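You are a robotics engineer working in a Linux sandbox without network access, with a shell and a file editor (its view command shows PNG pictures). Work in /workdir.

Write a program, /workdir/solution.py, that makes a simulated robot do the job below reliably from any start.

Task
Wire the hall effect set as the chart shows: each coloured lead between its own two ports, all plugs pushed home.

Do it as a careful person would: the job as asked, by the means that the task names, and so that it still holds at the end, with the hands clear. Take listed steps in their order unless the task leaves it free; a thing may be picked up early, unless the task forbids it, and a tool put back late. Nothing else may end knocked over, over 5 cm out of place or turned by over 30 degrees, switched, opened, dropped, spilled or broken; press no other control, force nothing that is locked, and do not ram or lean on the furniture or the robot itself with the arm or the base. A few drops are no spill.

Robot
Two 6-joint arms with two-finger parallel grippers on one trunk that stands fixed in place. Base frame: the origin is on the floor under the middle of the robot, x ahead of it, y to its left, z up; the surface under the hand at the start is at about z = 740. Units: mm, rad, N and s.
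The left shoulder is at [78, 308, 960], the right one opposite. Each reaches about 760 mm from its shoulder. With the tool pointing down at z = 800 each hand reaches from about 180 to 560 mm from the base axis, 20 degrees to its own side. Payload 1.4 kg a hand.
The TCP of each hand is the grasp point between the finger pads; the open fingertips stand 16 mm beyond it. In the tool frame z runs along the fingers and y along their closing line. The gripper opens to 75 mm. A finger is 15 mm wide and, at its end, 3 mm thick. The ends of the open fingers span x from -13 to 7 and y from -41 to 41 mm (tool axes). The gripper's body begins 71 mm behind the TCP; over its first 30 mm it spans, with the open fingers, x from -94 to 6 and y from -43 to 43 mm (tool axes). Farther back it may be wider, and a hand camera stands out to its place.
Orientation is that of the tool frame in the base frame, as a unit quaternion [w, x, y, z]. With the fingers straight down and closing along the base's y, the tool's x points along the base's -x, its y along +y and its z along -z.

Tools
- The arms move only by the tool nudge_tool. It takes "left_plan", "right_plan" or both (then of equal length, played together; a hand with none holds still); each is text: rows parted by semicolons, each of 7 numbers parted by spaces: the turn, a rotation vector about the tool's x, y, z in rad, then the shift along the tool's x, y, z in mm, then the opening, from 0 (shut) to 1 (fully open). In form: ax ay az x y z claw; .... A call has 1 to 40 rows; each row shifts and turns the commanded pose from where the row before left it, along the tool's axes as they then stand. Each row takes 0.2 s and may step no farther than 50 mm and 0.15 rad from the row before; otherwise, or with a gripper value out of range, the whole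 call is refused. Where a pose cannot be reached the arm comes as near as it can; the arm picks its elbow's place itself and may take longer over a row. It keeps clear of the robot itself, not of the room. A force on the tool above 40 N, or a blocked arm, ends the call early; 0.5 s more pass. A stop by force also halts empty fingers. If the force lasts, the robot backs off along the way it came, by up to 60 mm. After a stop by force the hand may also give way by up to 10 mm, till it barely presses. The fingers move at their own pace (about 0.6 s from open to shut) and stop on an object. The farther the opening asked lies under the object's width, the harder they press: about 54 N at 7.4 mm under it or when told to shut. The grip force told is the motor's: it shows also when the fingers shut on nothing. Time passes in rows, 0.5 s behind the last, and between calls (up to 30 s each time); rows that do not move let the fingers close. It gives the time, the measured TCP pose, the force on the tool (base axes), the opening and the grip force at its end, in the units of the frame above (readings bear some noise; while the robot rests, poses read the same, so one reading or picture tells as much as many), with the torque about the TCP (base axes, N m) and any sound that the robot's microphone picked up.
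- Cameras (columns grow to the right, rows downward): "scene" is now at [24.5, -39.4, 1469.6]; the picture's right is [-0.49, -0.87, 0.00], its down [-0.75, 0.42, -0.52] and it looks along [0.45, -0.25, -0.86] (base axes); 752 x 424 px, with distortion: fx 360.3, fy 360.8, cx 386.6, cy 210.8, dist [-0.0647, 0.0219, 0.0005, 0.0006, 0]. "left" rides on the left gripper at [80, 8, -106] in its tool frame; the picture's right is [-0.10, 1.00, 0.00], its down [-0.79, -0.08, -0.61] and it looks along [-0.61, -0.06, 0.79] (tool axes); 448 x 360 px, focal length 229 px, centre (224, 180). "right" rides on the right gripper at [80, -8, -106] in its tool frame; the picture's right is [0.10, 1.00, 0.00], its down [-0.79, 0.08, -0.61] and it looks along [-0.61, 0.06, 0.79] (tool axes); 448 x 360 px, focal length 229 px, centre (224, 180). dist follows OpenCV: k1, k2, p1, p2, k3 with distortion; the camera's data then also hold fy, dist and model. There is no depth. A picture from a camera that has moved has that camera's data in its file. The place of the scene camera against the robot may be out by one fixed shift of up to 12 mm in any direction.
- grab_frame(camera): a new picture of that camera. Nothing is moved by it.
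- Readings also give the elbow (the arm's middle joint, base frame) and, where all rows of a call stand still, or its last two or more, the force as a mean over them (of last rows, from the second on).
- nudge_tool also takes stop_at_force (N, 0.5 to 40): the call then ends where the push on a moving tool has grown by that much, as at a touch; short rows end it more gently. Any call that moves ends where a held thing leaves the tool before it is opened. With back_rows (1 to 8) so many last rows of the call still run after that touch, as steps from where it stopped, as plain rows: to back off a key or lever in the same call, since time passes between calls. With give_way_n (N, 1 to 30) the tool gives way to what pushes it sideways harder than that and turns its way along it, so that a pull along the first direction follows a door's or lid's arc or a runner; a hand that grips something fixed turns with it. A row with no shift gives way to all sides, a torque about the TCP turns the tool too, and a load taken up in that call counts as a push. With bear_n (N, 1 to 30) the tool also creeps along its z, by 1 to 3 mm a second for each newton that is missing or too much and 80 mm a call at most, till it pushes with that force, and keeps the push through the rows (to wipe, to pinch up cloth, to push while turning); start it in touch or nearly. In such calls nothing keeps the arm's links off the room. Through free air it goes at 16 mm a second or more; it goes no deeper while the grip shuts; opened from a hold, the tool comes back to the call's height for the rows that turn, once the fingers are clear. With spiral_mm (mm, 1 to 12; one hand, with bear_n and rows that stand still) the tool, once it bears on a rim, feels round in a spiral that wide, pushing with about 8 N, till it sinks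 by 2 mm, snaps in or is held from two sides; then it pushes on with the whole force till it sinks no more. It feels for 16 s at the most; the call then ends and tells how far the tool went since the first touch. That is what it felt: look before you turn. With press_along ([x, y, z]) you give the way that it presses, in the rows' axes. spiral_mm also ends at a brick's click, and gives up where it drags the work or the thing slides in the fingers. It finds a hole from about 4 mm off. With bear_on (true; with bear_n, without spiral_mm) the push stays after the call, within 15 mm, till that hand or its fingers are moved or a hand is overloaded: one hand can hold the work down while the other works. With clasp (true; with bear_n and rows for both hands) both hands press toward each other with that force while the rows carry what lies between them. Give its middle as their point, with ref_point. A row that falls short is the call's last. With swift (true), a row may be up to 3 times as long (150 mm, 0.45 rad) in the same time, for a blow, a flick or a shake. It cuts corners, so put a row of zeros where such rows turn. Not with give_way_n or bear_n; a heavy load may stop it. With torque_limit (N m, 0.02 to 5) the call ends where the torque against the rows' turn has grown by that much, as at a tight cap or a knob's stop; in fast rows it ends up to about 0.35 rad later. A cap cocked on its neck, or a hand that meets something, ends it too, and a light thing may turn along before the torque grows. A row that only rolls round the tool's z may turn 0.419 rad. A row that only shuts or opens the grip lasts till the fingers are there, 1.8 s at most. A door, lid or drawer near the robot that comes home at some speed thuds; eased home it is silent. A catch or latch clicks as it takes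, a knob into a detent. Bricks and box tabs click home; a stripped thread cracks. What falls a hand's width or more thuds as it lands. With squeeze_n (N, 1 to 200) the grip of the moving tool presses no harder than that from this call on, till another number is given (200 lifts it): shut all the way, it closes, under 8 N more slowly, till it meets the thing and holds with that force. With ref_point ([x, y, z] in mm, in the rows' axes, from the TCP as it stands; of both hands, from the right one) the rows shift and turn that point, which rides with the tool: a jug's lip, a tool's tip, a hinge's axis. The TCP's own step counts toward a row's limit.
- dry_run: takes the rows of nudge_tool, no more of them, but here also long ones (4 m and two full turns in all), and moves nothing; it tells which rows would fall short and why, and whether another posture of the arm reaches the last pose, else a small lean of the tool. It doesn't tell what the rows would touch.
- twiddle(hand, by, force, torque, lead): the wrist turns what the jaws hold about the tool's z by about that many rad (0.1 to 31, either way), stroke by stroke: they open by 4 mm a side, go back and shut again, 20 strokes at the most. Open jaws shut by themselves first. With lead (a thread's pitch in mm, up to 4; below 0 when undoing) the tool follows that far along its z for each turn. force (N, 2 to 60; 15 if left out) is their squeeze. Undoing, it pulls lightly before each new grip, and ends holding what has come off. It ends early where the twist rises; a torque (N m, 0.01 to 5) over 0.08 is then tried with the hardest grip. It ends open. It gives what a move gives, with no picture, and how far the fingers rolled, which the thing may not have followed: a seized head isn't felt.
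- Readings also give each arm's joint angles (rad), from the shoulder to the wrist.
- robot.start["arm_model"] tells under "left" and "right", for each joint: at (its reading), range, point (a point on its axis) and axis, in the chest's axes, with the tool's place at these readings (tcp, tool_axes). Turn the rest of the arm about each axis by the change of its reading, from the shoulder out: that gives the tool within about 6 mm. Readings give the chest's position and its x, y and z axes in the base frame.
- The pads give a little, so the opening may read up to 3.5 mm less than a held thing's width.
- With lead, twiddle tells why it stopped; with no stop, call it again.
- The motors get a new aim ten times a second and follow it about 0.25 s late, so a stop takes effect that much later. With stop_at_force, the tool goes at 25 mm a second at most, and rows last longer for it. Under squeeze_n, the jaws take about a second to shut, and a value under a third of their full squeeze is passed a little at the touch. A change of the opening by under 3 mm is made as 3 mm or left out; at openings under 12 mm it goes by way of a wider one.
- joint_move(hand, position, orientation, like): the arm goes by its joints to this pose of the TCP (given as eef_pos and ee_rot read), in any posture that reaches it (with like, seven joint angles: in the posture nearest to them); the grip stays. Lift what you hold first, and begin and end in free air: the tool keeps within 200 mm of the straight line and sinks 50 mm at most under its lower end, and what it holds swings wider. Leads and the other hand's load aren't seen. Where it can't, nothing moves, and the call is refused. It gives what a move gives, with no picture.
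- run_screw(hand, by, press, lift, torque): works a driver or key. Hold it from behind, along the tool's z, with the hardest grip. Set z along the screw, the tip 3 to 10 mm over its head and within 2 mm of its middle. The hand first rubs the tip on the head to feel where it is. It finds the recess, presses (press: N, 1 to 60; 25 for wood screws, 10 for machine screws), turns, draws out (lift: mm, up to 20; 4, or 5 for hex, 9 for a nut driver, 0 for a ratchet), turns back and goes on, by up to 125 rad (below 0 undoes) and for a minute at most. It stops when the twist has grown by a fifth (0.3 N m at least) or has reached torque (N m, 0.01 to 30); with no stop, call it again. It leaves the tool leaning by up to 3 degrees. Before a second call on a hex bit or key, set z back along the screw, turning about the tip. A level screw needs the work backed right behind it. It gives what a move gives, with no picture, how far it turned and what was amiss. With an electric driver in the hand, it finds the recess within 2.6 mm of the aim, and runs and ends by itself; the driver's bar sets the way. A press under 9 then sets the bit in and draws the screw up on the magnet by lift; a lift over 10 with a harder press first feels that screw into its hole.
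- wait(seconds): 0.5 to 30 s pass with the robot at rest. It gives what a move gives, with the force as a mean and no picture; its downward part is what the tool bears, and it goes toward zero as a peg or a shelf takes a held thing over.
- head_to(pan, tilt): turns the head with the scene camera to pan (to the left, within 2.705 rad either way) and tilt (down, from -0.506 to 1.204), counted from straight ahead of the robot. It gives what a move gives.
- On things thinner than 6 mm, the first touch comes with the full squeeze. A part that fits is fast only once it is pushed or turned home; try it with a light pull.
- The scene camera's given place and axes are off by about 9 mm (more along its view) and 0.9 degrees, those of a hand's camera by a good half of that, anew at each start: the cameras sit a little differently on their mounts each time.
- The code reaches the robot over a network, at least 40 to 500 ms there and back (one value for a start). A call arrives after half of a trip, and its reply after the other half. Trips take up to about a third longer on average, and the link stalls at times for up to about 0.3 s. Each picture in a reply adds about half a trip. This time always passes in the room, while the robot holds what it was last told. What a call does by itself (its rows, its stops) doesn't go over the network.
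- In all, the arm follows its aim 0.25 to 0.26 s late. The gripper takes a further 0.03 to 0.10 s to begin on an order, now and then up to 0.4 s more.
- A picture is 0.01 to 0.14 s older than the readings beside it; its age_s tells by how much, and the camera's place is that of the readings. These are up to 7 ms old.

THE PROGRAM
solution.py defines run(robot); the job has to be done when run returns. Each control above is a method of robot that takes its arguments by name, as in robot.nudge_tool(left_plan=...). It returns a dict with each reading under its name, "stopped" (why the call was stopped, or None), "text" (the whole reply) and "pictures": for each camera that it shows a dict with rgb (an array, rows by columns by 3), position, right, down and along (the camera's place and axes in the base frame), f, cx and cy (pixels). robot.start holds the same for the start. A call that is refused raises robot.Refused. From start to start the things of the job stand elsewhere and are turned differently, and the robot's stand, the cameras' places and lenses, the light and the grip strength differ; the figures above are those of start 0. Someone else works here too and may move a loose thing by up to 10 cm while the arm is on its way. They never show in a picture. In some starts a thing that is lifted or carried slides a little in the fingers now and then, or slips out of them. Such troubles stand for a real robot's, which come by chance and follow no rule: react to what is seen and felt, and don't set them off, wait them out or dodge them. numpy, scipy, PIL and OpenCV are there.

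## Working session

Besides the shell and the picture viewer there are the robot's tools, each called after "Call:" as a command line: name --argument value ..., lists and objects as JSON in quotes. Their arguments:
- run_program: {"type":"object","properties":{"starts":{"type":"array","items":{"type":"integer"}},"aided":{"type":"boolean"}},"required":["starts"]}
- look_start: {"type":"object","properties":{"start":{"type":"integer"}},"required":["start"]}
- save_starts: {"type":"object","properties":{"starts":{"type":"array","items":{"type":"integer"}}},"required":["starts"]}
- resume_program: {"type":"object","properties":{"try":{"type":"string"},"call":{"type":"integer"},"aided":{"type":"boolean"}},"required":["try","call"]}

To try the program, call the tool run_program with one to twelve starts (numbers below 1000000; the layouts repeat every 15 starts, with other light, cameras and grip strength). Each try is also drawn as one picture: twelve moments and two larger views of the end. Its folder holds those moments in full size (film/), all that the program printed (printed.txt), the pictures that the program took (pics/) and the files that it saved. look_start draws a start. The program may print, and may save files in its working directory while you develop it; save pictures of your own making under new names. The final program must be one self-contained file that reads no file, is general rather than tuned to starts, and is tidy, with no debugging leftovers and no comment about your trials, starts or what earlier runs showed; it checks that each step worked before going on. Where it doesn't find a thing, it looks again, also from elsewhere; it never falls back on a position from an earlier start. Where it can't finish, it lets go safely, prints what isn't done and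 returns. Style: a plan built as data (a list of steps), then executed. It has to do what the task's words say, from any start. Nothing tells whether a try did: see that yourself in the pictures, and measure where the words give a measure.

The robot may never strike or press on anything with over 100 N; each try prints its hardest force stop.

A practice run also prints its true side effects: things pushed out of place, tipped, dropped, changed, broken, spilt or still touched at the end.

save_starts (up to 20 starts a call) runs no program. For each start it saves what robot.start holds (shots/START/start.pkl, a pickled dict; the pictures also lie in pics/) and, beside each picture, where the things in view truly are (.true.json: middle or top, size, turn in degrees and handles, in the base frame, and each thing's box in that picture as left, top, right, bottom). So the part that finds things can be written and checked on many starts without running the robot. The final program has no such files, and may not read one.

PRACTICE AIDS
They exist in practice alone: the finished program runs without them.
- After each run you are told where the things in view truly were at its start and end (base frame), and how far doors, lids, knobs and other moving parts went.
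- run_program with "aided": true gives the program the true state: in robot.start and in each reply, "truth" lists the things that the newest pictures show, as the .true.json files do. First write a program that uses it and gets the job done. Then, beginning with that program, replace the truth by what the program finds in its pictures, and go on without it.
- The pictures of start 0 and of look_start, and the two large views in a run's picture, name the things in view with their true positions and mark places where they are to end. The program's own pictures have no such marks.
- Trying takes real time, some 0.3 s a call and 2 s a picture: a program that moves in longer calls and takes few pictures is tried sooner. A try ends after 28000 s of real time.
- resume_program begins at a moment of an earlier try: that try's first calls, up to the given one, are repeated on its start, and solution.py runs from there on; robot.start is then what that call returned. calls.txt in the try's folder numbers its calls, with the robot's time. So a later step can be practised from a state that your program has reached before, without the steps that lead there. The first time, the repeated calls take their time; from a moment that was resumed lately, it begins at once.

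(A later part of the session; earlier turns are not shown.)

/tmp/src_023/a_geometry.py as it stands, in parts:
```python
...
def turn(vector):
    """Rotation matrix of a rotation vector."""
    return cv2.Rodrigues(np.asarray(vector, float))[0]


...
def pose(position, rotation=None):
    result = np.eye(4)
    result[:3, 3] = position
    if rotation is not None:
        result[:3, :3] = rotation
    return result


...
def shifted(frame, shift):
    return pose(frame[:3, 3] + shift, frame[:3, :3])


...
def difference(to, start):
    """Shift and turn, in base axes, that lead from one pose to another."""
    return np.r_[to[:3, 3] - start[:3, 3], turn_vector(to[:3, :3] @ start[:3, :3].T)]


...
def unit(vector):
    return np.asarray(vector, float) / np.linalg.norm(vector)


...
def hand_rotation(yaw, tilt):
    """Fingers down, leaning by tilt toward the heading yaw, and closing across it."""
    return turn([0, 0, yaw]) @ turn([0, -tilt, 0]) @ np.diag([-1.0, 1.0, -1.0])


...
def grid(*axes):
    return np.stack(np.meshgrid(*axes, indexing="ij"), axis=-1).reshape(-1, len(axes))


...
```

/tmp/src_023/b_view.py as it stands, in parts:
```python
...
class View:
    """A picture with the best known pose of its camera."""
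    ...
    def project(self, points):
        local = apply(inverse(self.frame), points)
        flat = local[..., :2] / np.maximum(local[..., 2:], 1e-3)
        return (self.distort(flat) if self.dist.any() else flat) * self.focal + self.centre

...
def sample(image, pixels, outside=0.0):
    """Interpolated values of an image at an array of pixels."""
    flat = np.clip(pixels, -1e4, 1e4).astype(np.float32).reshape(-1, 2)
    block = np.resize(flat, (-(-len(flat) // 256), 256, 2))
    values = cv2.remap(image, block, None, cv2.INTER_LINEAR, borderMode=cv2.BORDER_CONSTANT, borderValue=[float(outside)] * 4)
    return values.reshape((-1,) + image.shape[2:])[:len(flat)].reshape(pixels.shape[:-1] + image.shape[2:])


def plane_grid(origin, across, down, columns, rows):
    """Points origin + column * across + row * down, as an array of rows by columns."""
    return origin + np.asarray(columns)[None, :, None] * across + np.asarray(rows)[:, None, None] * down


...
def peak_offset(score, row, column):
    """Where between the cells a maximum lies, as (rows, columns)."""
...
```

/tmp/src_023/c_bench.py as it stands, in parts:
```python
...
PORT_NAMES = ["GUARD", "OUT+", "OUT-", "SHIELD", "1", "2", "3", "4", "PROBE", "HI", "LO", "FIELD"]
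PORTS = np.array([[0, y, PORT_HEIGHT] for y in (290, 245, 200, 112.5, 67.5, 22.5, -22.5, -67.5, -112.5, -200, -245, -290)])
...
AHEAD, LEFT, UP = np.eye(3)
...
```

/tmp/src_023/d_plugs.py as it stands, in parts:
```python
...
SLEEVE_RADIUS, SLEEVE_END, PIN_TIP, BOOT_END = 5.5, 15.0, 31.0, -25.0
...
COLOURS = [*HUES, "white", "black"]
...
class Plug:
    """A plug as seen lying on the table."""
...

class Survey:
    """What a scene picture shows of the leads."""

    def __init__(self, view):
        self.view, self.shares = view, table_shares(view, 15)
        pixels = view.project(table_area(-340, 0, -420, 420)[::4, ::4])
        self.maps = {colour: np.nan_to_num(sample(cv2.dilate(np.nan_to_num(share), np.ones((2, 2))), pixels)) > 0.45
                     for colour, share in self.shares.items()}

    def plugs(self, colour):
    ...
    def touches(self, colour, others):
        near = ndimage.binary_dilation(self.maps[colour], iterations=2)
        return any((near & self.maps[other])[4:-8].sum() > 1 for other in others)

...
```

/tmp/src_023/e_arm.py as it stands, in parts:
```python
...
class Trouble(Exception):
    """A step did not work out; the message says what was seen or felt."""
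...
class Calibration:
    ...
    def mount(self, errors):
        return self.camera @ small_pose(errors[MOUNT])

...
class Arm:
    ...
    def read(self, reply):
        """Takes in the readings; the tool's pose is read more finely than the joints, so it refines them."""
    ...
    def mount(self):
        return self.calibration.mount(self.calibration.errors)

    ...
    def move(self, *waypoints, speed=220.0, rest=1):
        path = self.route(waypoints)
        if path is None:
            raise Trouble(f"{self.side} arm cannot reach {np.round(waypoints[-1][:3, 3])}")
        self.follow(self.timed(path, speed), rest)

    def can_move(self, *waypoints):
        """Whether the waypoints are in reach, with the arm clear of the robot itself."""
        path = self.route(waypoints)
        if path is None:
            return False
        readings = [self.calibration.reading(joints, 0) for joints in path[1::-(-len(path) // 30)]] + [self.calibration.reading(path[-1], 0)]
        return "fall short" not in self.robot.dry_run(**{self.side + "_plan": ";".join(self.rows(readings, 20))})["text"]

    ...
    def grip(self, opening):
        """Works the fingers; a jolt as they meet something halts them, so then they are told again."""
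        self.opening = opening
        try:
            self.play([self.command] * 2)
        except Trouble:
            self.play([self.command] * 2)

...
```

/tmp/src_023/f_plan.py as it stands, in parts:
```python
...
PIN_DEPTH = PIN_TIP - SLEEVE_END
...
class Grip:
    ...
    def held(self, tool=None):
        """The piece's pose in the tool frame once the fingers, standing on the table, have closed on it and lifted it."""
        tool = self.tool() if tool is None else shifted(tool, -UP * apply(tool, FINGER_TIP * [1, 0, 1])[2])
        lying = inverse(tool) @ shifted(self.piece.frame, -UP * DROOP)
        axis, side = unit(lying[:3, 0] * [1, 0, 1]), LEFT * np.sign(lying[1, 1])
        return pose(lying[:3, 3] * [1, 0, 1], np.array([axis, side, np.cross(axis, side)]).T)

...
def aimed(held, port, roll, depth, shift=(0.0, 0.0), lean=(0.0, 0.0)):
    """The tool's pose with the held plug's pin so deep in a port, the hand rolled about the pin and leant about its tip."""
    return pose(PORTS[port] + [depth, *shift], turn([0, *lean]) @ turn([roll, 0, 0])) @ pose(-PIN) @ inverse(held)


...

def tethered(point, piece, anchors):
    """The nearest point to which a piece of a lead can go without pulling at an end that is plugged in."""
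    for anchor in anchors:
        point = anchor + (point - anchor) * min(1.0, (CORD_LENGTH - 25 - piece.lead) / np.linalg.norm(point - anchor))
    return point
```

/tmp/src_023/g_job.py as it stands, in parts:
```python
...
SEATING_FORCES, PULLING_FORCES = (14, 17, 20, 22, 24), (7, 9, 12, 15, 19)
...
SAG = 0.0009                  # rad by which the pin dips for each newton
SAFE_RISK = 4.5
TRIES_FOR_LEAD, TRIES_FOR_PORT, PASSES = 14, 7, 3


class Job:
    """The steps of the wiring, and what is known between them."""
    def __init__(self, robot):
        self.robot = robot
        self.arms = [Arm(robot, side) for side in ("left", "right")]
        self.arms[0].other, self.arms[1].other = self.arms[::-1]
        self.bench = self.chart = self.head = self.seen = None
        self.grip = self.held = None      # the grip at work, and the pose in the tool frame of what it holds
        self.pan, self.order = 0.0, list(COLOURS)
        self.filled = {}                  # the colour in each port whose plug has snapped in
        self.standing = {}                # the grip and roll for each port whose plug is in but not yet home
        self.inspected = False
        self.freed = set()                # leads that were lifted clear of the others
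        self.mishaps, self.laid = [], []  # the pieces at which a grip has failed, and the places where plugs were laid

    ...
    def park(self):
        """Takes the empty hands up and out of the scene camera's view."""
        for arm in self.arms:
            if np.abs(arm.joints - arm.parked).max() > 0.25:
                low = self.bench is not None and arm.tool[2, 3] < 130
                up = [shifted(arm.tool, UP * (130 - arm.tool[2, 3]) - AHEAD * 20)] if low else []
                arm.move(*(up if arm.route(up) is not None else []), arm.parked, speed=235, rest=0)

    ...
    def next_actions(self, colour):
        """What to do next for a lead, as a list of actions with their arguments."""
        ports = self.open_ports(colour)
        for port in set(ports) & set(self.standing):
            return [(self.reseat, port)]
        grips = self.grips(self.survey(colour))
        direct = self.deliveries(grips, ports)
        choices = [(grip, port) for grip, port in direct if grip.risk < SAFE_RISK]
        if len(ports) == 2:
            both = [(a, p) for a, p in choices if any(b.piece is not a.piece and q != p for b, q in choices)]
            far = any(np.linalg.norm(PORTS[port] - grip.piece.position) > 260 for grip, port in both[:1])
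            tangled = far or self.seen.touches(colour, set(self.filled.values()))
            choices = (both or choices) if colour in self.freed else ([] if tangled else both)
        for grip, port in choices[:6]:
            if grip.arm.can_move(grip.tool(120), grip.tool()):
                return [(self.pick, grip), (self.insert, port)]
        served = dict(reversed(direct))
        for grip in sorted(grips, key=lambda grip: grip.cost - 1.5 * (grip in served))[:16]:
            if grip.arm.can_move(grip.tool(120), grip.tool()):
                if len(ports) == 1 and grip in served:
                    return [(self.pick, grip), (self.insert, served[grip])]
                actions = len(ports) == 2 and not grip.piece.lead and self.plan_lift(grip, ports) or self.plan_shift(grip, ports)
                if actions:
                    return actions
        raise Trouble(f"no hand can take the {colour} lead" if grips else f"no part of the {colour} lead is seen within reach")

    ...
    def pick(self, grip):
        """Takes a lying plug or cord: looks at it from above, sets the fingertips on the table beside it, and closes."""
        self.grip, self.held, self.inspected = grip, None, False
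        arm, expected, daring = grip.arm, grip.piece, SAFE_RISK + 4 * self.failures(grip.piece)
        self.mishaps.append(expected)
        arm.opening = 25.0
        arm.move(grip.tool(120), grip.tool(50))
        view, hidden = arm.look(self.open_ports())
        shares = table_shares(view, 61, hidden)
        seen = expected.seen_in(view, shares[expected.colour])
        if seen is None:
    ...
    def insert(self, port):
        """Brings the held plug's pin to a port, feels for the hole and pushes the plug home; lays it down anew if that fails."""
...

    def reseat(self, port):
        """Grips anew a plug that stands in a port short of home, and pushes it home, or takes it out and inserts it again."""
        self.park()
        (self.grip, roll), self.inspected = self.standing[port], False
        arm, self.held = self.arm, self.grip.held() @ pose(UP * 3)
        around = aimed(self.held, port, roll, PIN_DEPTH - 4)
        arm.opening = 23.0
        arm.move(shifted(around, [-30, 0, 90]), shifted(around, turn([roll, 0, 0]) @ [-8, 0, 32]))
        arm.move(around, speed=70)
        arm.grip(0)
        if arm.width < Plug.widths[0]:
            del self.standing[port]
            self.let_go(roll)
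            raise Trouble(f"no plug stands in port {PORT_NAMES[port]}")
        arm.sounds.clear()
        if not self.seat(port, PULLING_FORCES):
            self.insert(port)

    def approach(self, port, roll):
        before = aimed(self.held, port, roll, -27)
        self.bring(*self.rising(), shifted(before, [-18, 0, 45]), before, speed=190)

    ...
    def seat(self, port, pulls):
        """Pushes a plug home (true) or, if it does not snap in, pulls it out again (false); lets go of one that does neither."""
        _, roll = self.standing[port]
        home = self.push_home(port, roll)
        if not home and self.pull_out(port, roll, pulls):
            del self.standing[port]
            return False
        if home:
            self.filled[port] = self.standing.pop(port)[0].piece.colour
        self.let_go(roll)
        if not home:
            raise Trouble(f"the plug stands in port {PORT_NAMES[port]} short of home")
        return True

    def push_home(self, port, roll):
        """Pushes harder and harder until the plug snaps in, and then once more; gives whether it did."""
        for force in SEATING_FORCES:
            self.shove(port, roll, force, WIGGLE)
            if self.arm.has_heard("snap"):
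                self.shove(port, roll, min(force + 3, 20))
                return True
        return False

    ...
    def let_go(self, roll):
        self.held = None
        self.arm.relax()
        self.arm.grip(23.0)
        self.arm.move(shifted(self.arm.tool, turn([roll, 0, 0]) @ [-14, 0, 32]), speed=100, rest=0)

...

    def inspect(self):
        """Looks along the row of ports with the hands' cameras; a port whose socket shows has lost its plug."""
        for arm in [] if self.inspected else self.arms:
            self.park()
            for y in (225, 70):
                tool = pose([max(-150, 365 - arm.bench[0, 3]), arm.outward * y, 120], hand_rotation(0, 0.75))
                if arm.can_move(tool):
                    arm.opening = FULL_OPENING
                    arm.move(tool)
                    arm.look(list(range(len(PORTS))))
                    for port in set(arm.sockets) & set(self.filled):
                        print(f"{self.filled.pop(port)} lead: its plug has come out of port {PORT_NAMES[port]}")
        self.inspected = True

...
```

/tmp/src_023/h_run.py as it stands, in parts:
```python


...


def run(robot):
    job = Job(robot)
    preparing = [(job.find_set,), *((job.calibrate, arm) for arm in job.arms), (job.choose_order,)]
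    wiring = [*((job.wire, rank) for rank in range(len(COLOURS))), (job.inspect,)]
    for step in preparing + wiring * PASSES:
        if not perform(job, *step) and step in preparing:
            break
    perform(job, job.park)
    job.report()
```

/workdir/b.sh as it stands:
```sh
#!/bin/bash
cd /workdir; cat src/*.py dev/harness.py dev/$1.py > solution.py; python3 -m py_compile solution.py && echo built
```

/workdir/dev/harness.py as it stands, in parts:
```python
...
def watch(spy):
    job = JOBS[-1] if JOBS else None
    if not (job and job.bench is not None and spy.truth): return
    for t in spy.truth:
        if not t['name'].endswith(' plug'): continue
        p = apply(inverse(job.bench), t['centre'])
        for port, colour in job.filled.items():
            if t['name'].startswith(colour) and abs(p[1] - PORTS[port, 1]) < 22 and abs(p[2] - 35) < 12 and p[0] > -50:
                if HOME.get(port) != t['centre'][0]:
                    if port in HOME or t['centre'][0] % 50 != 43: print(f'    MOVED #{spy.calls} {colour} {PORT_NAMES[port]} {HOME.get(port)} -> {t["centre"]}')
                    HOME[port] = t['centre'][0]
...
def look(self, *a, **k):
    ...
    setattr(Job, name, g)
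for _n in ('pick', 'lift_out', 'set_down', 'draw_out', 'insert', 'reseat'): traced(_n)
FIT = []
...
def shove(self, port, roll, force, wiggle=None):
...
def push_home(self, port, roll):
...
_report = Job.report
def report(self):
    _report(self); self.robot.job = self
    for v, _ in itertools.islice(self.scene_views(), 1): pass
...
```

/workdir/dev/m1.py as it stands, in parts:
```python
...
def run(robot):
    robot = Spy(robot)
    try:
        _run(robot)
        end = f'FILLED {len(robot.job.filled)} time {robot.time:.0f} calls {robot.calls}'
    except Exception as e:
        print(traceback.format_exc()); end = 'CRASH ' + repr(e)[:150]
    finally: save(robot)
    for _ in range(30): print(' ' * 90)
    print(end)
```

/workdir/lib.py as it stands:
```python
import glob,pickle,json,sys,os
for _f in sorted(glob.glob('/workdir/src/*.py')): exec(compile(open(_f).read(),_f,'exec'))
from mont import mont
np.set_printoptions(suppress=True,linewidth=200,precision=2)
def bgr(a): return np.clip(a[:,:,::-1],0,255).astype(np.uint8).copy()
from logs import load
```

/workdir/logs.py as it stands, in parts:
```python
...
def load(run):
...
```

```bash
cd /workdir; python3 - <<'E'
s=open('src/d_plugs.py').read()
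s=s.replace('''class Survey:
''','''# The edges of a plug seen from its side: points along and aside of its middle, how far they rise toward the camera, the way out, weight.
SIDE_EDGES = [(grid([-12, -9, -6, -3], [5.5], [0]), LEFT, 0.5), (grid([0, 3, 6, 9], [5.5], [0]), LEFT, 0.5),
              (grid([-15], [4.4, 4.9], [0]), -AHEAD, 1.0), (grid([-15], [0.8, 2.4], [5.2]), -AHEAD, 0.5),
              (grid([15], [3, 4.3], [4]), AHEAD, 0.5), (grid([-25], [2.5], [0]), -AHEAD, 0.3),
              (np.array([[-18, 3.75, 0], [-20, 3.5, 0], [-22, 3.25, 0]]), LEFT, 0.3)]


def standing_out(view, port):
    """How far the plug in a port stands out from home, in a picture from over the row; None if it is not seen clearly."""
    side = unit(np.cross(view.frame[:3, 3] - PORTS[port], AHEAD))
    outs, fits = np.arange(-6, 15, 0.2), 0.0
    middles = plane_grid(PORTS[port] - AHEAD * SLEEVE_END, -AHEAD, side, outs, np.arange(-9, 9, 0.3))[:, :, None]
    for (points, outward, weight), way in itertools.product(SIDE_EDGES, (-1, 1)):
        axes = np.array([AHEAD, side * way, np.cross(AHEAD, side)])
        inside, outside = (sample(view.rgb, view.project(middles + (points + outward * d) @ axes)) for d in (-0.7, 0.7))
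        step = np.linalg.norm(((inside - outside) / (inside + outside + 40).mean(axis=-1, keepdims=True)).mean(axis=2), axis=-1)
        fits = fits + weight * step / (step + 0.25) / (2 * sum(weight for *_, weight in SIDE_EDGES))
    row, column = np.unravel_index(fits.argmax(), fits.shape)
    clear = fits.max() > max(0.4, 0.035 + fits[:, np.abs(outs - outs[column]) > 1.6].max())
    return outs[column] + 0.2 * peak_offset(fits, row, column)[1] if clear else None


class Survey:
''')
open('src/d_plugs.py','w').write(s)

s=open('src/f_plan.py').read()
s=s.replace('''def tethered(''','''def looking_along(arm, y):
    """The tool's pose with its camera over the plugs at y, looking along the row toward the other arm."""
    rotation = turn(-LEFT * 0.4) @ hand_rotation(-arm.outward * math.pi / 2, 0.45)
    return pose([-16, y, 104] - (rotation @ arm.mount[:3, 3]) * [1, 1, 0], rotation)


def tethered(''')
open('src/f_plan.py','w').write(s)

s=open('src/g_job.py').read()
def rep(a,b,n=1):
    global s
    assert s.count(a)==n,(a,s.count(a))
    s=s.replace(a,b)
rep('''SAFE_RISK = 4.5
TRIES_FOR_LEAD, TRIES_FOR_PORT, PASSES = 14, 7, 3
''','''SAFE_RISK = 4.5
DOUBTFUL_GAP, OPEN_GAP = 0.9, 1.4                      # mm by which a plug is seen to stand out beyond its neighbours
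TRIES_FOR_LEAD, TRIES_FOR_PORT, PASSES = 14, 7, 4
''')
rep('''        self.filled = {}                  # the colour in each port whose plug has snapped in
        self.standing = {}                # the grip and roll for each port whose plug is in but not yet home
        self.inspected = False
''','''        self.filled = {}                  # the grip and roll for each port whose plug has snapped in
        self.standing = {}                # the same for each port whose plug is in but not yet home
        self.inspected = set()            # ports that were looked at since a lead was last handled
''')
rep("self.seen.touches(colour, set(self.filled.values()))","self.seen.touches(colour, filter(self.anchors, COLOURS))")
rep("self.grip, self.held, self.inspected = grip, None, False","self.grip, self.held, self.inspected = grip, None, set()")
a=s.index("    def reseat(self, port):"); b=s.index("    def approach(self")
s=s[:a]+'''    def regrip(self, port, gap):
        """Takes hold of the plug that stands in a port, gap mm short of home; gives the hand's roll."""
        self.park()
        self.grip, roll = self.standing[port]
        arm, self.held = self.arm, self.grip.held() @ pose(UP * 3)
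        around = aimed(self.held, port, roll, PIN_DEPTH - gap)
        arm.opening = 23.0
        arm.move(shifted(around, [-30, 0, 90]), shifted(around, turn([roll, 0, 0]) @ [-8, 0, 32]))
        arm.move(around, speed=70)
        arm.grip(0)
        if arm.width < Plug.widths[0]:
            del self.standing[port]
            self.let_go(roll)
            raise Trouble(f"no plug stands in port {PORT_NAMES[port]}")
        arm.sounds.clear()
        return roll

    def reseat(self, port):
        """Grips anew a plug that stands in a port short of home, and pushes it home, or takes it out and inserts it again."""
        self.inspected = set()
        self.regrip(port, 5.0)
        if not self.seat(port, PULLING_FORCES):
            self.insert(port)

    def press_again(self, port, gap):
        """Grips anew a plug that has snapped in, and pushes it the rest of the way."""
        self.standing[port] = self.filled.pop(port)
        roll = self.regrip(port, gap + 1.5)
        self.push_home(port, roll)
        self.filled[port] = self.standing.pop(port)
        self.let_go(roll)

'''+s[b:]
rep("self.filled[port] = self.standing.pop(port)[0].piece.colour","self.filled[port] = self.standing.pop(port)")
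rep("self.shove(port, roll, min(force + 3, 20))","self.shove(port, roll, min(force + 3, 22))")
a=s.index("    def inspect(self):"); b=s.index("    def report(self")
s=s[:a]+'''    def gaps(self, ports):
        """How far the plugs in neighbouring ports stand out beyond the deepest of them, for those that are seen clearly."""
        arm = self.arms[int(PORTS[ports[0], 1] < 0)]
        if self.grip and self.arm is not arm or self.looker is not arm:
            self.park()
        seen, self.looker = {port: [] for port in ports if port in self.filled}, arm
        for beyond in (52, 72, 62, 90):
            tool = looking_along(arm, arm.outward * (np.abs(PORTS[ports, 1]).max() + beyond))
            way = [shifted(tool, [-60, 0, 40])] * (np.linalg.norm(difference(tool, arm.tool)[3:]) > 0.3) + [tool]
            if any(len(gaps) < 2 for gaps in seen.values()) and arm.can_move(*way):
                arm.opening = 15.0
                arm.move(*way)
                view, _ = arm.look([])
                outs = {port: out for port in seen if (out := standing_out(view, port)) is not None}
                deepest = [out for out in outs.values() if out < min(outs.values()) + 0.8]
                for port, out in outs.items():
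                    seen[port].append(out - min(np.mean(deepest), 3.0))
        return {port: np.median(gaps) for port, gaps in seen.items() if gaps}

    def inspect(self, ports):
        """Looks whether the plugs in neighbouring ports are fully home, and pushes those in doubt once more."""
        if self.inspected.issuperset(ports):
            return
        gaps = self.gaps(ports)
        doubtful = [port for port in ports if port in self.filled and gaps.get(port, math.inf) > DOUBTFUL_GAP]
        for port in doubtful:
            self.press_again(port, gaps.get(port, 2.0))
        for port, gap in (self.gaps(ports) if doubtful else gaps).items():
            if gap > OPEN_GAP:
                print(f"The plug in port {PORT_NAMES[port]} stands {gap:.1f} mm short of home.")
                self.standing[port] = self.filled.pop(port)
        self.inspected.update(ports)

'''+s[b:]
rep('''        if self.grip and self.arm is not arm or self.looker is not arm:
            self.park()
        seen, self.looker = {port: [] for port in ports if port in self.filled}, arm
''','''        seen = {port: [] for port in ports if port in self.filled}
        self.park()
''')
rep('''        for beyond in (52, 72, 62, 90):
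            tool = looking_along(arm, arm.outward * (np.abs(PORTS[ports, 1]).max() + beyond))
            way = [shifted(tool, [-60, 0, 40])] * (np.linalg.norm(difference(tool, arm.tool)[3:]) > 0.3) + [tool]
            if any(len(gaps) < 2 for gaps in seen.values()) and arm.can_move(*way):
                arm.opening = 15.0
                arm.move(*way)
                view, _ = arm.look([])
''','''        way_in = [-60, 0, 40]
        for beyond in (72, 52, 62, 90):
            tool = looking_along(arm, arm.outward * (np.abs(PORTS[ports, 1]).max() + beyond))
            if any(len(gaps) < 2 for gaps in seen.values()) and arm.can_move(shifted(tool, way_in), tool):
                arm.opening = 15.0
                arm.move(shifted(tool, way_in), tool)
                (view, _), way_in = arm.look([]), UP * 0
''')
open('src/g_job.py','w').write(s)

s=open('src/h_run.py').read()
rep('''    wiring = [*((job.wire, rank) for rank in range(len(COLOURS))), (job.inspect,)]
    for step in preparing + wiring * PASSES:
''','''    wiring = [(job.wire, rank) for rank in range(len(COLOURS))]
    checking = [(job.inspect, [first, first + 1, first + 2]) for first in range(0, len(PORTS), 3)]
    for step in preparing + (wiring + checking) * PASSES:
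''')
open('src/h_run.py','w').write(s)

s=open('dev/harness.py').read()
rep("for port, colour in job.filled.items():\n            if t","for port, (grip, _) in job.filled.items():\n            colour = grip.piece.colour\n            if t")
rep("'insert', 'reseat'):","'insert', 'reseat', 'press_again'):")
s+='''_gaps = Job.gaps
def gaps(self, ports):
    r = _gaps(self, ports); print(f'    gaps #{self.robot.calls}', *[f'{PORT_NAMES[p]} {r[p]:.2f}' if p in r else f'{PORT_NAMES[p]} ?' for p in ports]); return r
Job.gaps = gaps
'''
open('dev/harness.py','w').write(s)
E
sed -n '/def gaps/,/def report/p' src/g_job.py; python3 - <<'E'
from lib import *
st,LOG=load('runs/024_start38')
for l in LOG:
        if l['kind']=='pic' and 'frame' in l:
            v=View(l['pic'],l['frame']); eye=v.frame[:3,3]
            print([ (PORT_NAMES[p],standing_out(v,p)) for p in range(12) if 45<(PORTS[p,1]-eye[1])*np.sign(v.frame[1,2])<175])
E
```

```text
    def gaps(self, ports):
        """How far the plugs in neighbouring ports stand out beyond the deepest of them, for those that are seen clearly."""
        arm = self.arms[int(PORTS[ports[0], 1] < 0)]
        seen = {port: [] for port in ports if port in self.filled}
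        self.park()
        way_in = [-60, 0, 40]
        for beyond in (72, 52, 62, 90):
            tool = looking_along(arm, arm.outward * (np.abs(PORTS[ports, 1]).max() + beyond))
            if any(len(gaps) < 2 for gaps in seen.values()) and arm.can_move(shifted(tool, way_in), tool):
                arm.opening = 15.0
                arm.move(shifted(tool, way_in), tool)
                (view, _), way_in = arm.look([]), UP * 0
                outs = {port: out for port in seen if (out := standing_out(view, port)) is not None}
                deepest = [out for out in outs.values() if out < min(outs.values()) + 0.8]
                for port, out in outs.items():
                    seen[port].append(out - min(np.mean(deepest), 3.0))
        return {port: np.median(gaps) for port, gaps in seen.items() if gaps}

    def inspect(self, ports):
        """Looks whether the plugs in neighbouring ports are fully home, and pushes those in doubt once more."""
        if self.inspected.issuperset(ports):
            return
        gaps = self.gaps(ports)
        doubtful = [port for port in ports if port in self.filled and gaps.get(port, math.inf) > DOUBTFUL_GAP]
        for port in doubtful:
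            self.press_again(port, gaps.get(port, 2.0))
        for port, gap in (self.gaps(ports) if doubtful else gaps).items():
            if gap > OPEN_GAP:
                print(f"The plug in port {PORT_NAMES[port]} stands {gap:.1f} mm short of home.")
                self.standing[port] = self.filled.pop(port)
        self.inspected.update(ports)

    def report(self):
[('GUARD', np.float64(0.5525907449424325)), ('OUT+', np.float64(0.4850761905312595)), ('OUT-', np.float64(0.8251726303249658))]
[('OUT-', np.float64(0.656754495948559)), ('SHIELD', np.float64(0.7843080844730199))]
[('SHIELD', np.float64(-0.24035858064889393)), ('1', np.float64(0.21662318967283323)), ('2', np.float64(-0.08923761546611253))]
[('2', np.float64(0.3930097414180693)), ('3', np.float64(-0.585291454009707)), ('4', np.float64(-0.10774399042129001))]
[('HI', np.float64(-0.11568680852651081)), ('LO', np.float64(-0.6562220104038667)), ('FIELD', np.float64(-0.2840173810720392))]
[('PROBE', np.float64(1.347198603302247)), ('HI', np.float64(-0.3541898332536171))]
[('3', np.float64(-0.18445270210504017)), ('4', np.float64(0.052894867956643665)), ('PROBE', np.float64(1.9873914271593165))]
[('1', np.float64(-0.75871445536613)), ('2', np.float64(0.4446341410279331)), ('3', np.float64(-0.3372142627835224))]
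[('GUARD', np.float64(0.1704555179923828)), ('OUT+', np.float64(0.05226939544082221)), ('OUT-', np.float64(0.1947658875025864))]
[('OUT-', np.float64(0.11828306764364793)), ('SHIELD', np.float64(-0.6595136880874586))]
[('SHIELD', np.float64(0.5557549133896886)), ('1', np.float64(-0.6611775517463636)), ('2', np.float64(-0.17690602019428692))]
[('HI', np.float64(-1.0214777626097158)), ('LO', np.float64(-0.786441552639003)), ('FIELD', np.float64(-0.38206398822366694))]
[('PROBE', np.float64(1.2765350088477199)), ('HI', np.float64(-0.3151102751493404))]
[('3', np.float64(-0.6958270132541609)), ('4', np.float64(-0.4862369909882496)), ('PROBE', np.float64(1.7080498665571282))]
[('1', np.float64(-2.5598981626331776)), ('2', np.float64(-1.5300049617886504)), ('3', np.float64(-2.4000516882864726))]
```

```bash
cd /workdir; sed -i "s/for _ in range(30): print(' ' \* 90)/print(' ' * 2600)/" dev/m1.py; cat dev/m1.py; ./b.sh m1; rm -rf /tmp/src_025; cp -r src /tmp/src_025
```

```text
import traceback
_run = run
def run(robot):
    robot = Spy(robot)
    try:
        _run(robot)
        end = f'FILLED {len(robot.job.filled)} time {robot.time:.0f} calls {robot.calls}'
    except Exception as e:
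        print(traceback.format_exc()); end = 'CRASH ' + repr(e)[:150]
    finally: save(robot)
    print(' ' * 2600)
    print(end)
built
```

Call:
run_program --starts '[40,41,42,43,44,45,46,47,48,49,50,51]' --aided true

```text
start 40: the program ran to its end; ended at 6502 s after 3158 calls; force stops 0; side effects: none; picture: runs/025_start40/film.png
truly, at the start (base frame, mm): blue lead middle [351.0, 282.0, 743.0]; blue plug middle [472.0, 290.0, 745.0], turned -106.0 degrees; blue plug middle [448.0, 209.0, 745.0], turned -106.0 degrees; red lead middle [325.0, 125.0, 743.0]; red plug middle [438.0, 172.0, 745.0], turned -88.0 degrees; red plug middle [441.0, 87.0, 745.0], turned -88.0 degrees; white lead middle [250.0, -80.0, 743.0]; white plug middle [372.0, -83.0, 745.0], turned -113.0 degrees; white plug middle [340.0, -163.0, 745.0], turned -112.0 degrees; black lead middle [332.0, -53.0, 743.0]; black plug middle [447.0, -12.0, 745.0], turned -91.0 degrees; black plug middle [445.0, -97.0, 745.0], turned -90.0 degrees; yellow lead middle [276.0, -269.0, 743.0]; yellow plug middle [396.0, -292.0, 745.0], turned -121.0 degrees; yellow plug middle [351.0, -364.0, 745.0], turned -121.0 degrees; green lead middle [319.0, -498.0, 743.0]
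truly, at the end (base frame, mm): blue lead middle [406.0, -268.0, 760.0]; blue plug middle [493.0, -355.0, 776.0], turned -90.0 degrees; blue plug middle [493.0, -178.0, 776.0], turned -90.0 degrees; red lead middle [466.0, 14.0, 774.0]; red plug middle [493.0, 135.0, 776.0], turned -90.0 degrees; red plug middle [493.0, -43.0, 776.0], turned 90.0 degrees; white lead middle [417.0, -338.0, 769.0]; white plug middle [493.0, -400.0, 776.0], turned -90.0 degrees; white plug middle [493.0, -223.0, 776.0], turned -90.0 degrees; black lead middle [393.0, -21.0, 756.0]; black plug middle [493.0, 90.0, 776.0], turned -90.0 degrees; black plug middle [493.0, -133.0, 776.0], turned -90.0 degrees; yellow lead middle [393.0, -198.0, 759.0]; yellow plug middle [493.0, -88.0, 776.0], turned -90.0 degrees; yellow plug middle [493.0, -310.0, 776.0], turned -90.0 degrees; green lead middle [372.0, -28.0, 749.0]
                                                                                                                                                                                                                                                                                                                                                                                                                                                                                                                                                                                                                                                                                                                                                                                                                                                                                                                                                                                                                                                                                                                                                                                                                                                                                                                                                                                                                                                                                                                                                 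                                                                                                                                                                                                                                                                                                                                                                                                                                                                                                                                                                                                                                                                                                                                                                                                                                                                                                                                                                                                                   
FILLED 10 time 6502 calls 3158

start 41: the program ran to its end; ended at 962 s after 532 calls; force stops 0; side effects: none; picture: runs/025_start41/film.png
truly, at the start (base frame, mm): blue lead middle [261.0, 218.0, 742.0]; blue plug middle [379.0, 248.0, 745.0], turned -96.0 degrees; blue plug middle [370.0, 164.0, 745.0], turned -96.0 degrees; red lead middle [378.0, 43.0, 743.0]; red plug middle [500.0, 43.0, 745.0], turned -110.0 degrees; red plug middle [470.0, -37.0, 745.0], turned -110.0 degrees; white lead middle [387.0, -146.0, 743.0]; white plug middle [494.0, -87.0, 745.0], turned -81.0 degrees; white plug middle [507.0, -171.0, 745.0], turned -81.0 degrees; black lead middle [311.0, -117.0, 744.0]; black plug middle [431.0, -140.0, 746.0], turned -122.0 degrees; black plug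 middle [387.0, -213.0, 746.0], turned -121.0 degrees; yellow lead middle [369.0, -258.0, 745.0]; yellow plug middle [486.0, -233.0, 745.0], turned -98.0 degrees; yellow plug middle [475.0, -317.0, 745.0], turned -98.0 degrees; green lead middle [252.0, -354.0, 742.0]
truly, at the end (base frame, mm): blue lead middle [499.0, -289.0, 763.0]; blue plug middle [543.0, -178.0, 776.0], turned -90.0 degrees; blue plug middle [543.0, -355.0, 776.0], turned -91.0 degrees; red lead middle [467.0, 82.0, 763.0]; red plug middle [543.0, 135.0, 776.0], turned -90.0 degrees; red plug middle [543.0, -43.0, 776.0], turned -90.0 degrees; white lead middle [460.0, -304.0, 758.0]; white plug middle [543.0, -400.0, 776.0], turned -90.0 degrees; white plug middle [543.0, -223.0, 776.0], turned -90.0 degrees; black lead middle [467.0, -25.0, 761.0]; black plug middle [543.0, 90.0, 776.0], turned 90.0 degrees; black plug middle [543.0, -132.0, 776.0], turned 90.0 degrees; yellow lead middle [444.0, -196.0, 756.0]; yellow plug middle [543.0, -88.0, 776.0], turned -90.0 degrees; yellow plug middle [543.0, -310.0, 776.0], turned -90.0 degrees; green lead middle [461.0, 99.0, 770.0]
                                                                                                                                                                                                                                                                                                                                                                                                                                                                                                                                                                                                                                                                                                                                                                                                                                                                                                                                                                                                                                                                                                                                                                                                                                                                      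                                                                                                                                                                                                                                                                                                                                                                                                                                                                                                                                                                                                                                                                                                                                                                                                                                                                                                                                                                                                                                                                                                                                                                                                                                                                                                
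FILLED 12 time 962 calls 532

start 42: the program ran to its end; ended at 959 s after 528 calls; force stops 1, the hardest at 40 N; side effects: none; picture: runs/025_start42/film.png
truly, at the start (base frame, mm): blue lead middle [327.0, 316.0, 743.0]; blue plug middle [442.0, 357.0, 745.0], turned -91.0 degrees; blue plug middle [441.0, 272.0, 745.0], turned -91.0 degrees; red lead middle [332.0, 159.0, 743.0]; red plug middle [427.0, 236.0, 745.0], turned -71.0 degrees; red plug middle [454.0, 156.0, 745.0], turned -71.0 degrees; white lead middle [300.0, -59.0, 743.0]; white plug middle [401.0, 10.0, 745.0], turned -76.0 degrees; white plug middle [422.0, -73.0, 745.0], turned -76.0 degrees; black lead middle [379.0, -73.0, 743.0]; black plug middle [492.0, -30.0, 745.0], turned -88.0 degrees; black plug middle [495.0, -114.0, 745.0], turned -91.0 degrees; yellow lead middle [329.0, -188.0, 743.0]; yellow plug middle [450.0, -179.0, 745.0], turned -106.0 degrees; yellow plug middle [427.0, -261.0, 745.0], turned -106.0 degrees; green lead middle [254.0, -276.0, 742.0]
truly, at the end (base frame, mm): blue lead middle [461.0, -179.0, 761.0]; blue plug middle [543.0, -255.0, 776.0], turned -90.0 degrees; blue plug middle [542.0, -78.0, 776.0], turned -90.0 degrees; red lead middle [436.0, 148.0, 757.0]; red plug middle [543.0, 235.0, 776.0], turned -90.0 degrees; red plug middle [543.0, 57.0, 776.0], turned -90.0 degrees; white lead middle [436.0, -210.0, 757.0]; white plug middle [543.0, -123.0, 776.0], turned -90.0 degrees; white plug middle [543.0, -300.0, 776.0], turned -90.0 degrees; black lead middle [487.0, 62.0, 770.0]; black plug middle [543.0, -33.0, 776.0], turned -90.0 degrees; black plug middle [543.0, 190.0, 776.0], turned -89.0 degrees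; yellow lead middle [445.0, -95.0, 757.0]; yellow plug middle [543.0, 12.0, 776.0], turned -90.0 degrees; yellow plug middle [543.0, -210.0, 776.0], turned -90.0 degrees; green lead middle [437.0, 191.0, 758.0]
                                                                                                                                                                                                                                                                                                                                                                                                                                                                                                                                                                                                                                                                                                                                                                                                                                                                                                                                                                                                                                                                                                                                                                                                                                                                                                                                                                                                                                                                                                                                                                                                                                                                                                                                                                                                                                                                                                                                                                                                                                                                                                                                                                                                                                                                            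                                                                                                                                                                                                                                                                                          
FILLED 12 time 959 calls 528

start 43: the program ran to its end; ended at 892 s after 530 calls; force stops 3, the hardest at 40 N; side effects: none; picture: runs/025_start43/film.png
truly, at the start (base frame, mm): blue lead middle [273.0, 139.0, 742.0]; blue plug middle [345.0, 238.0, 745.0], turned -56.0 degrees; blue plug middle [392.0, 168.0, 745.0], turned -56.0 degrees; red lead middle [379.0, 57.0, 743.0]; red plug middle [471.0, 120.0, 745.0], turned -83.0 degrees; red plug middle [511.0, 38.0, 745.0], turned -79.0 degrees; white lead middle [392.0, 41.0, 743.0]; white plug middle [521.0, 67.0, 745.0], turned -92.0 degrees; white plug middle [490.0, -7.0, 745.0], turned -95.0 degrees; black lead middle [369.0, -70.0, 743.0]; black plug middle [489.0, -93.0, 745.0], turned -121.0 degrees; black plug middle [445.0, -166.0, 745.0], turned -121.0 degrees; yellow lead middle [369.0, -357.0, 743.0]; yellow plug middle [466.0, -284.0, 745.0], turned -68.0 degrees; yellow plug middle [492.0, -364.0, 745.0], turned -76.0 degrees; green lead middle [344.0, -470.0, 743.0]
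truly, at the end (base frame, mm): blue lead middle [439.0, -273.0, 768.0]; blue plug middle [543.0, -355.0, 776.0], turned 95.0 degrees; blue plug middle [543.0, -178.0, 776.0], turned -90.0 degrees; red lead middle [437.0, 47.0, 755.0]; red plug middle [543.0, 135.0, 776.0], turned -90.0 degrees; red plug middle [543.0, -43.0, 776.0], turned -90.0 degrees; white lead middle [460.0, -336.0, 762.0]; white plug middle [543.0, -400.0, 776.0], turned -90.0 degrees; white plug middle [543.0, -223.0, 776.0], turned -90.0 degrees; black lead middle [442.0, -24.0, 761.0]; black plug middle [543.0, 90.0, 776.0], turned -90.0 degrees; black plug middle [543.0, -133.0, 776.0], turned -90.0 degrees; yellow lead middle [443.0, -194.0, 759.0]; yellow plug middle [543.0, -88.0, 776.0], turned -90.0 degrees; yellow plug middle [543.0, -310.0, 776.0], turned -90.0 degrees; green lead middle [457.0, 94.0, 762.0]
                                                                                                                                                                                                                                                                                                                                                                                                                                                                                                                                                                                                                                                                                                                                                                                                                                                                                                                                                                                                                                                                                                                                                                                                                                                                                                                                                                                                                                                                                                                                                  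                                                                                                                                                                                                                                                                                                                                                                                                                                                                                                                                                                                                                                                                                                                                                                                                                                                                                                                                                                                                                    
FILLED 12 time 892 calls 530

start 44: the program ran to its end; ended at 859 s after 470 calls; force stops 0; side effects: none; picture: runs/025_start44/film.png
truly, at the start (base frame, mm): blue lead middle [259.0, 91.0, 742.0]; blue plug middle [338.0, 184.0, 745.0], turned -61.0 degrees; blue plug middle [380.0, 110.0, 745.0], turned -61.0 degrees; red lead middle [293.0, -35.0, 744.0]; red plug middle [392.0, 35.0, 745.0], turned -75.0 degrees; red plug middle [415.0, -47.0, 745.0], turned -76.0 degrees; white lead middle [351.0, -49.0, 743.0]; white plug middle [468.0, -10.0, 745.0], turned -92.0 degrees; white plug middle [463.0, -95.0, 745.0], turned -92.0 degrees; black lead middle [388.0, -243.0, 743.0]; black plug middle [509.0, -223.0, 745.0], turned -101.0 degrees; black plug middle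 [492.0, -307.0, 745.0], turned -100.0 degrees; yellow lead middle [308.0, -212.0, 743.0]; yellow plug middle [427.0, -180.0, 745.0], turned -94.0 degrees; yellow plug middle [418.0, -264.0, 745.0], turned -99.0 degrees; green lead middle [249.0, -418.0, 742.0]
truly, at the end (base frame, mm): blue lead middle [438.0, -272.0, 766.0]; blue plug middle [543.0, -355.0, 776.0], turned 90.0 degrees; blue plug middle [543.0, -178.0, 776.0], turned -90.0 degrees; red lead middle [438.0, 38.0, 756.0]; red plug middle [543.0, 135.0, 776.0], turned -90.0 degrees; red plug middle [543.0, -43.0, 776.0], turned -90.0 degrees; white lead middle [437.0, -312.0, 756.0]; white plug middle [543.0, -223.0, 776.0], turned -90.0 degrees; white plug middle [543.0, -400.0, 776.0], turned -90.0 degrees; black lead middle [462.0, -22.0, 767.0]; black plug middle [543.0, -132.0, 776.0], turned -90.0 degrees; black plug middle [543.0, 90.0, 776.0], turned -90.0 degrees; yellow lead middle [514.0, -235.0, 782.0]; yellow plug middle [543.0, -310.0, 776.0], turned -90.0 degrees; yellow plug middle [543.0, -88.0, 776.0], turned 90.0 degrees; green lead middle [456.0, 94.0, 766.0]
                                                                                                                                                                                                                                                                                                                                                                                                                                                                                                                                                                                                                                                                                                                                                                                                                                                                                                                                                                                                                                                                                                                                                                                                                                                                             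                                                                                                                                                                                                                                                                                                                                                                                                                                                                                                                                                                                                                                                                                                                                                                                                                                                                                                                                                                                                                                                                                                                                                                                                                                                                                         
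FILLED 12 time 858 calls 470

start 45: the program ran to its end; ended at 795 s after 497 calls; force stops 0; side effects: none; picture: runs/025_start45/film.png
truly, at the start (base frame, mm): blue lead middle [335.0, 130.0, 743.0]; blue plug middle [448.0, 176.0, 745.0], turned -88.0 degrees; blue plug middle [450.0, 91.0, 745.0], turned -88.0 degrees; red lead middle [342.0, 29.0, 743.0]; red plug middle [463.0, 48.0, 745.0], turned -101.0 degrees; red plug middle [446.0, -35.0, 745.0], turned -101.0 degrees; white lead middle [318.0, -25.0, 743.0]; white plug middle [436.0, 4.0, 745.0], turned -97.0 degrees; white plug middle [426.0, -81.0, 745.0], turned -97.0 degrees; black lead middle [395.0, -143.0, 743.0]; black plug middle [510.0, -101.0, 745.0], turned -91.0 degrees; black plug middle [509.0, -186.0, 745.0], turned -91.0 degrees; yellow lead middle [289.0, -243.0, 743.0]; yellow plug middle [408.0, -271.0, 745.0], turned -124.0 degrees; yellow plug middle [361.0, -342.0, 746.0], turned -123.0 degrees; green lead middle [376.0, -367.0, 743.0]
truly, at the end (base frame, mm): blue lead middle [441.0, -278.0, 757.0]; blue plug middle [543.0, -178.0, 776.0], turned 90.0 degrees; blue plug middle [543.0, -355.0, 776.0], turned -90.0 degrees; red lead middle [465.0, 70.0, 769.0]; red plug middle [543.0, 135.0, 776.0], turned 90.0 degrees; red plug middle [543.0, -43.0, 776.0], turned -90.0 degrees; white lead middle [436.0, -307.0, 760.0]; white plug middle [543.0, -223.0, 776.0], turned -90.0 degrees; white plug middle [543.0, -400.0, 776.0], turned -90.0 degrees; black lead middle [443.0, -23.0, 756.0]; black plug middle [543.0, 90.0, 776.0], turned -90.0 degrees; black plug middle [543.0, -133.0, 776.0], turned -90.0 degrees; yellow lead middle [442.0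, -200.0, 763.0]; yellow plug middle [543.0, -88.0, 776.0], turned -90.0 degrees; yellow plug middle [543.0, -310.0, 776.0], turned -90.0 degrees; green lead middle [459.0, 106.0, 766.0]
                                                                                                                                                                                                                                                                                                                                                                                                                                                                                                                                                                                                                                                                                                                                                                                                                                                                                                                                                                                                                                                                                                                                                                                                                                                                                                                                                                                                                                                                                                                                                                                                                                                                                                                                                                                                                                                                                                                                                                                                                                                                                                                                                                                                                                                                                                     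                                                                                                                                                                                                                                                                 
FILLED 12 time 795 calls 497

start 46: the program ran to its end; ended at 915 s after 495 calls; force stops 1, the hardest at 40 N; side effects: none; picture: runs/025_start46/film.png
truly, at the start (base frame, mm): blue lead middle [303.0, 270.0, 743.0]; blue plug middle [404.0, 339.0, 745.0], turned -76.0 degrees; blue plug middle [424.0, 256.0, 745.0], turned -76.0 degrees; red lead middle [293.0, 134.0, 743.0]; red plug middle [390.0, 207.0, 745.0], turned -74.0 degrees; red plug middle [414.0, 125.0, 745.0], turned -74.0 degrees; white lead middle [299.0, 14.0, 743.0]; white plug middle [415.0, 51.0, 745.0], turned -93.0 degrees; white plug middle [412.0, -34.0, 745.0], turned -93.0 degrees; black lead middle [253.0, -126.0, 743.0]; black plug middle [370.0, -88.0, 745.0], turned -92.0 degrees; black plug middle [366.0, -173.0, 745.0], turned -92.0 degrees; yellow lead middle [321.0, -278.0, 743.0]; yellow plug middle [438.0, -242.0, 745.0], turned -93.0 degrees; yellow plug middle [433.0, -327.0, 745.0], turned -93.0 degrees; green lead middle [328.0, -394.0, 743.0]
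truly, at the end (base frame, mm): blue lead middle [417.0, -230.0, 770.0]; blue plug middle [493.0, -128.0, 776.0], turned -90.0 degrees; blue plug middle [493.0, -305.0, 776.0], turned -88.0 degrees; red lead middle [386.0, 98.0, 758.0]; red plug middle [493.0, 185.0, 776.0], turned -90.0 degrees; red plug middle [493.0, 7.0, 776.0], turned -90.0 degrees; white lead middle [406.0, -260.0, 765.0]; white plug middle [493.0, -350.0, 776.0], turned -90.0 degrees; white plug middle [493.0, -173.0, 776.0], turned -90.0 degrees; black lead middle [396.0, 34.0, 765.0]; black plug middle [493.0, -83.0, 776.0], turned -90.0 degrees; black plug middle [493.0, 140.0, 776.0], turned 90.0 degrees; yellow lead middle [404.0, -150.0, 767.0]; yellow plug middle [493.0, -260.0, 776.0], turned -90.0 degrees; yellow plug middle [493.0, -38.0, 776.0], turned -90.0 degrees; green lead middle [409.0, 144.0, 761.0]
                                                                                                                                                                                                                                                                                                                                                                                                                                                                                                                                                                                                                                                                                                                                                                                                                                                                                                                                                                                                                                                                                                                                                                                                                                                                                                                                                                                                                                                                                                                                                    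                                                                                                                                                                                                                                                                                                                                                                                                                                                                                                                                                                                                                                                                                                                                                                                                                                                                                                                                                                                                                  
FILLED 12 time 914 calls 495

start 47: the program ran to its end; ended at 2161 s after 1346 calls; force stops 4, the hardest at 40 N; side effects: none; picture: runs/025_start47/film.png
truly, at the start (base frame, mm): blue lead middle [269.0, 215.0, 742.0]; blue plug middle [370.0, 283.0, 745.0], turned -77.0 degrees; blue plug middle [390.0, 200.0, 745.0], turned -77.0 degrees; red lead middle [337.0, 72.0, 743.0]; red plug middle [436.0, 144.0, 745.0], turned -72.0 degrees; red plug middle [459.0, 64.0, 745.0], turned -79.0 degrees; white lead middle [366.0, 59.0, 743.0]; white plug middle [481.0, 103.0, 745.0], turned -90.0 degrees; white plug middle [480.0, 17.0, 745.0], turned -85.0 degrees; black lead middle [385.0, -69.0, 743.0]; black plug middle [494.0, -15.0, 745.0], turned -84.0 degrees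; black plug middle [503.0, -99.0, 745.0], turned -84.0 degrees; yellow lead middle [309.0, -154.0, 743.0]; yellow plug middle [431.0, -154.0, 745.0], turned -110.0 degrees; yellow plug middle [402.0, -233.0, 745.0], turned -110.0 degrees; green lead middle [321.0, -292.0, 743.0]
truly, at the end (base frame, mm): blue lead middle [474.0, -175.0, 774.0]; blue plug middle [543.0, -78.0, 776.0], turned -90.0 degrees; blue plug middle [543.0, -255.0, 776.0], turned -90.0 degrees; red lead middle [449.0, 147.0, 778.0]; red plug middle [536.0, 58.0, 775.0], turned -89.0 degrees; red plug middle [543.0, 235.0, 776.0], turned 91.0 degrees; white lead middle [467.0, -187.0, 761.0]; white plug middle [543.0, -300.0, 776.0], turned 91.0 degrees; white plug middle [543.0, -123.0, 776.0], turned -90.0 degrees; black lead middle [446.0, 85.0, 760.0]; black plug middle [543.0, -33.0, 776.0], turned -90.0 degrees; black plug middle [543.0, 190.0, 776.0], turned 90.0 degrees; yellow lead middle [444.0, -102.0, 758.0]; yellow plug middle [543.0, 12.0, 776.0], turned -90.0 degrees; yellow plug middle [543.0, -210.0, 776.0], turned -90.0 degrees; green lead middle [437.0, 186.0, 768.0]
                                                                                                                                                                                                                                                                                                                                                                                                                                                                                                                                                                                                                                                                                                                                                                                                                                                                                                                                                                                                                                                                                                                                                                                                                                                             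                                                                                                                                                                                                                                                                                                                                                                                                                                                                                                                                                                                                                                                                                                                                                                                                                                                                                                                                                                                                                                                                                                                                                                                                                                                                                                       
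FILLED 11 time 2161 calls 1346

start 48: the program ran to its end; ended at 1174 s after 592 calls; force stops 2, the hardest at 40 N; side effects: none; picture: runs/025_start48/film.png
truly, at the start (base frame, mm): blue lead middle [238.0, 185.0, 741.0]; blue plug middle [329.0, 267.0, 745.0], turned -68.0 degrees; blue plug middle [360.0, 189.0, 745.0], turned -68.0 degrees; red lead middle [347.0, 86.0, 743.0]; red plug middle [460.0, 133.0, 745.0], turned -88.0 degrees; red plug middle [463.0, 48.0, 745.0], turned -88.0 degrees; white lead middle [318.0, -42.0, 743.0]; white plug middle [436.0, 4.0, 745.0], turned -85.0 degrees; white plug middle [428.0, -80.0, 745.0], turned -87.0 degrees; black lead middle [357.0, -64.0, 743.0]; black plug middle [478.0, -45.0, 745.0], turned -102.0 degrees; black plug middle [459.0, -129.0, 745.0], turned -98.0 degrees; yellow lead middle [329.0, -241.0, 743.0]; yellow plug middle [440.0, -190.0, 745.0], turned -86.0 degrees; yellow plug middle [447.0, -275.0, 745.0], turned -86.0 degrees; green lead middle [337.0, -288.0, 743.0]
truly, at the end (base frame, mm): blue lead middle [499.0, -183.0, 765.0]; blue plug middle [543.0, -78.0, 776.0], turned -90.0 degrees; blue plug middle [543.0, -255.0, 776.0], turned -90.0 degrees; red lead middle [436.0, 147.0, 757.0]; red plug middle [543.0, 235.0, 776.0], turned -90.0 degrees; red plug middle [543.0, 57.0, 776.0], turned -90.0 degrees; white lead middle [438.0, -209.0, 759.0]; white plug middle [543.0, -300.0, 776.0], turned 90.0 degrees; white plug middle [543.0, -123.0, 776.0], turned 90.0 degrees; black lead middle [466.0, 74.0, 767.0]; black plug middle [543.0, -32.0, 776.0], turned -90.0 degrees; black plug middle [543.0, 190.0, 776.0], turned -90.0 degrees; yellow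 lead middle [447.0, -89.0, 758.0]; yellow plug middle [543.0, -210.0, 776.0], turned -90.0 degrees; yellow plug middle [543.0, 12.0, 776.0], turned 90.0 degrees; green lead middle [469.0, 176.0, 764.0]
                                                                                                                                                                                                                                                                                                                                                                                                                                                                                                                                                                                                                                                                                                                                                                                                                                                                                                                                                                                                                                                                                                                                                                                                                                                                                                                                                                                                                                                                                                                                                                                                                                                                                                                                                                                                                                                                                                                                                                                                                                                                                                                                                                                                                                                                                     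                                                                                                                                                                                                                                                                                
FILLED 12 time 1173 calls 592

start 49: the program ran to its end; ended at 1202 s after 706 calls; force stops 3, the hardest at 46 N; side effects: none; picture: runs/025_start49/film.png
truly, at the start (base frame, mm): blue lead middle [286.0, 178.0, 743.0]; blue plug middle [386.0, 239.0, 745.0], turned -79.0 degrees; blue plug middle [413.0, 157.0, 745.0], turned -83.0 degrees; red lead middle [288.0, 158.0, 743.0]; red plug middle [407.0, 188.0, 745.0], turned -96.0 degrees; red plug middle [397.0, 104.0, 745.0], turned -97.0 degrees; white lead middle [302.0, -41.0, 743.0]; white plug middle [379.0, 54.0, 745.0], turned -59.0 degrees; white plug middle [422.0, -20.0, 745.0], turned -59.0 degrees; black lead middle [303.0, -154.0, 743.0]; black plug middle [411.0, -97.0, 745.0], turned -83.0 degrees; black plug middle [422.0, -182.0, 745.0], turned -84.0 degrees; yellow lead middle [254.0, -212.0, 744.0]; yellow plug middle [376.0, -225.0, 745.0], turned -115.0 degrees; yellow plug middle [338.0, -301.0, 745.0], turned -117.0 degrees; green lead middle [310.0, -406.0, 743.0]
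truly, at the end (base frame, mm): blue lead middle [420.0, -243.0, 759.0]; blue plug middle [493.0, -128.0, 776.0], turned 90.0 degrees; blue plug middle [493.0, -305.0, 776.0], turned 89.0 degrees; red lead middle [385.0, 94.0, 764.0]; red plug middle [493.0, 185.0, 776.0], turned -90.0 degrees; red plug middle [493.0, 7.0, 776.0], turned -90.0 degrees; white lead middle [390.0, -253.0, 766.0]; white plug middle [493.0, -350.0, 776.0], turned 90.0 degrees; white plug middle [493.0, -173.0, 776.0], turned -90.0 degrees; black lead middle [394.0, 22.0, 761.0]; black plug middle [493.0, 140.0, 776.0], turned -90.0 degrees; black plug middle [493.0, -83.0, 776.0], turned -90.0 degrees; yellow lead middle [392.0, -152.0, 769.0]; yellow plug middle [493.0, -260.0, 776.0], turned 90.0 degrees; yellow plug middle [493.0, -38.0, 776.0], turned 90.0 degrees; green lead middle [394.0, 143.0, 772.0]
                                                                                                                                                                                                                                                                                                                                                                                                                                                                                                                                                                                                                                                                                                                                                                                                                                                                                                                                                                                                                                                                                                                                                                                                                                                                                                                                                                                                                                                                                                                                                        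                                                                                                                                                                                                                                                                                                                                                                                                                                                                                                                                                                                                                                                                                                                                                                                                                                                                                                                                                                                                             
FILLED 12 time 1202 calls 706

start 50: the program ran to its end; ended at 1788 s after 919 calls; force stops 3, the hardest at 40 N; side effects: none; picture: runs/025_start50/film.png
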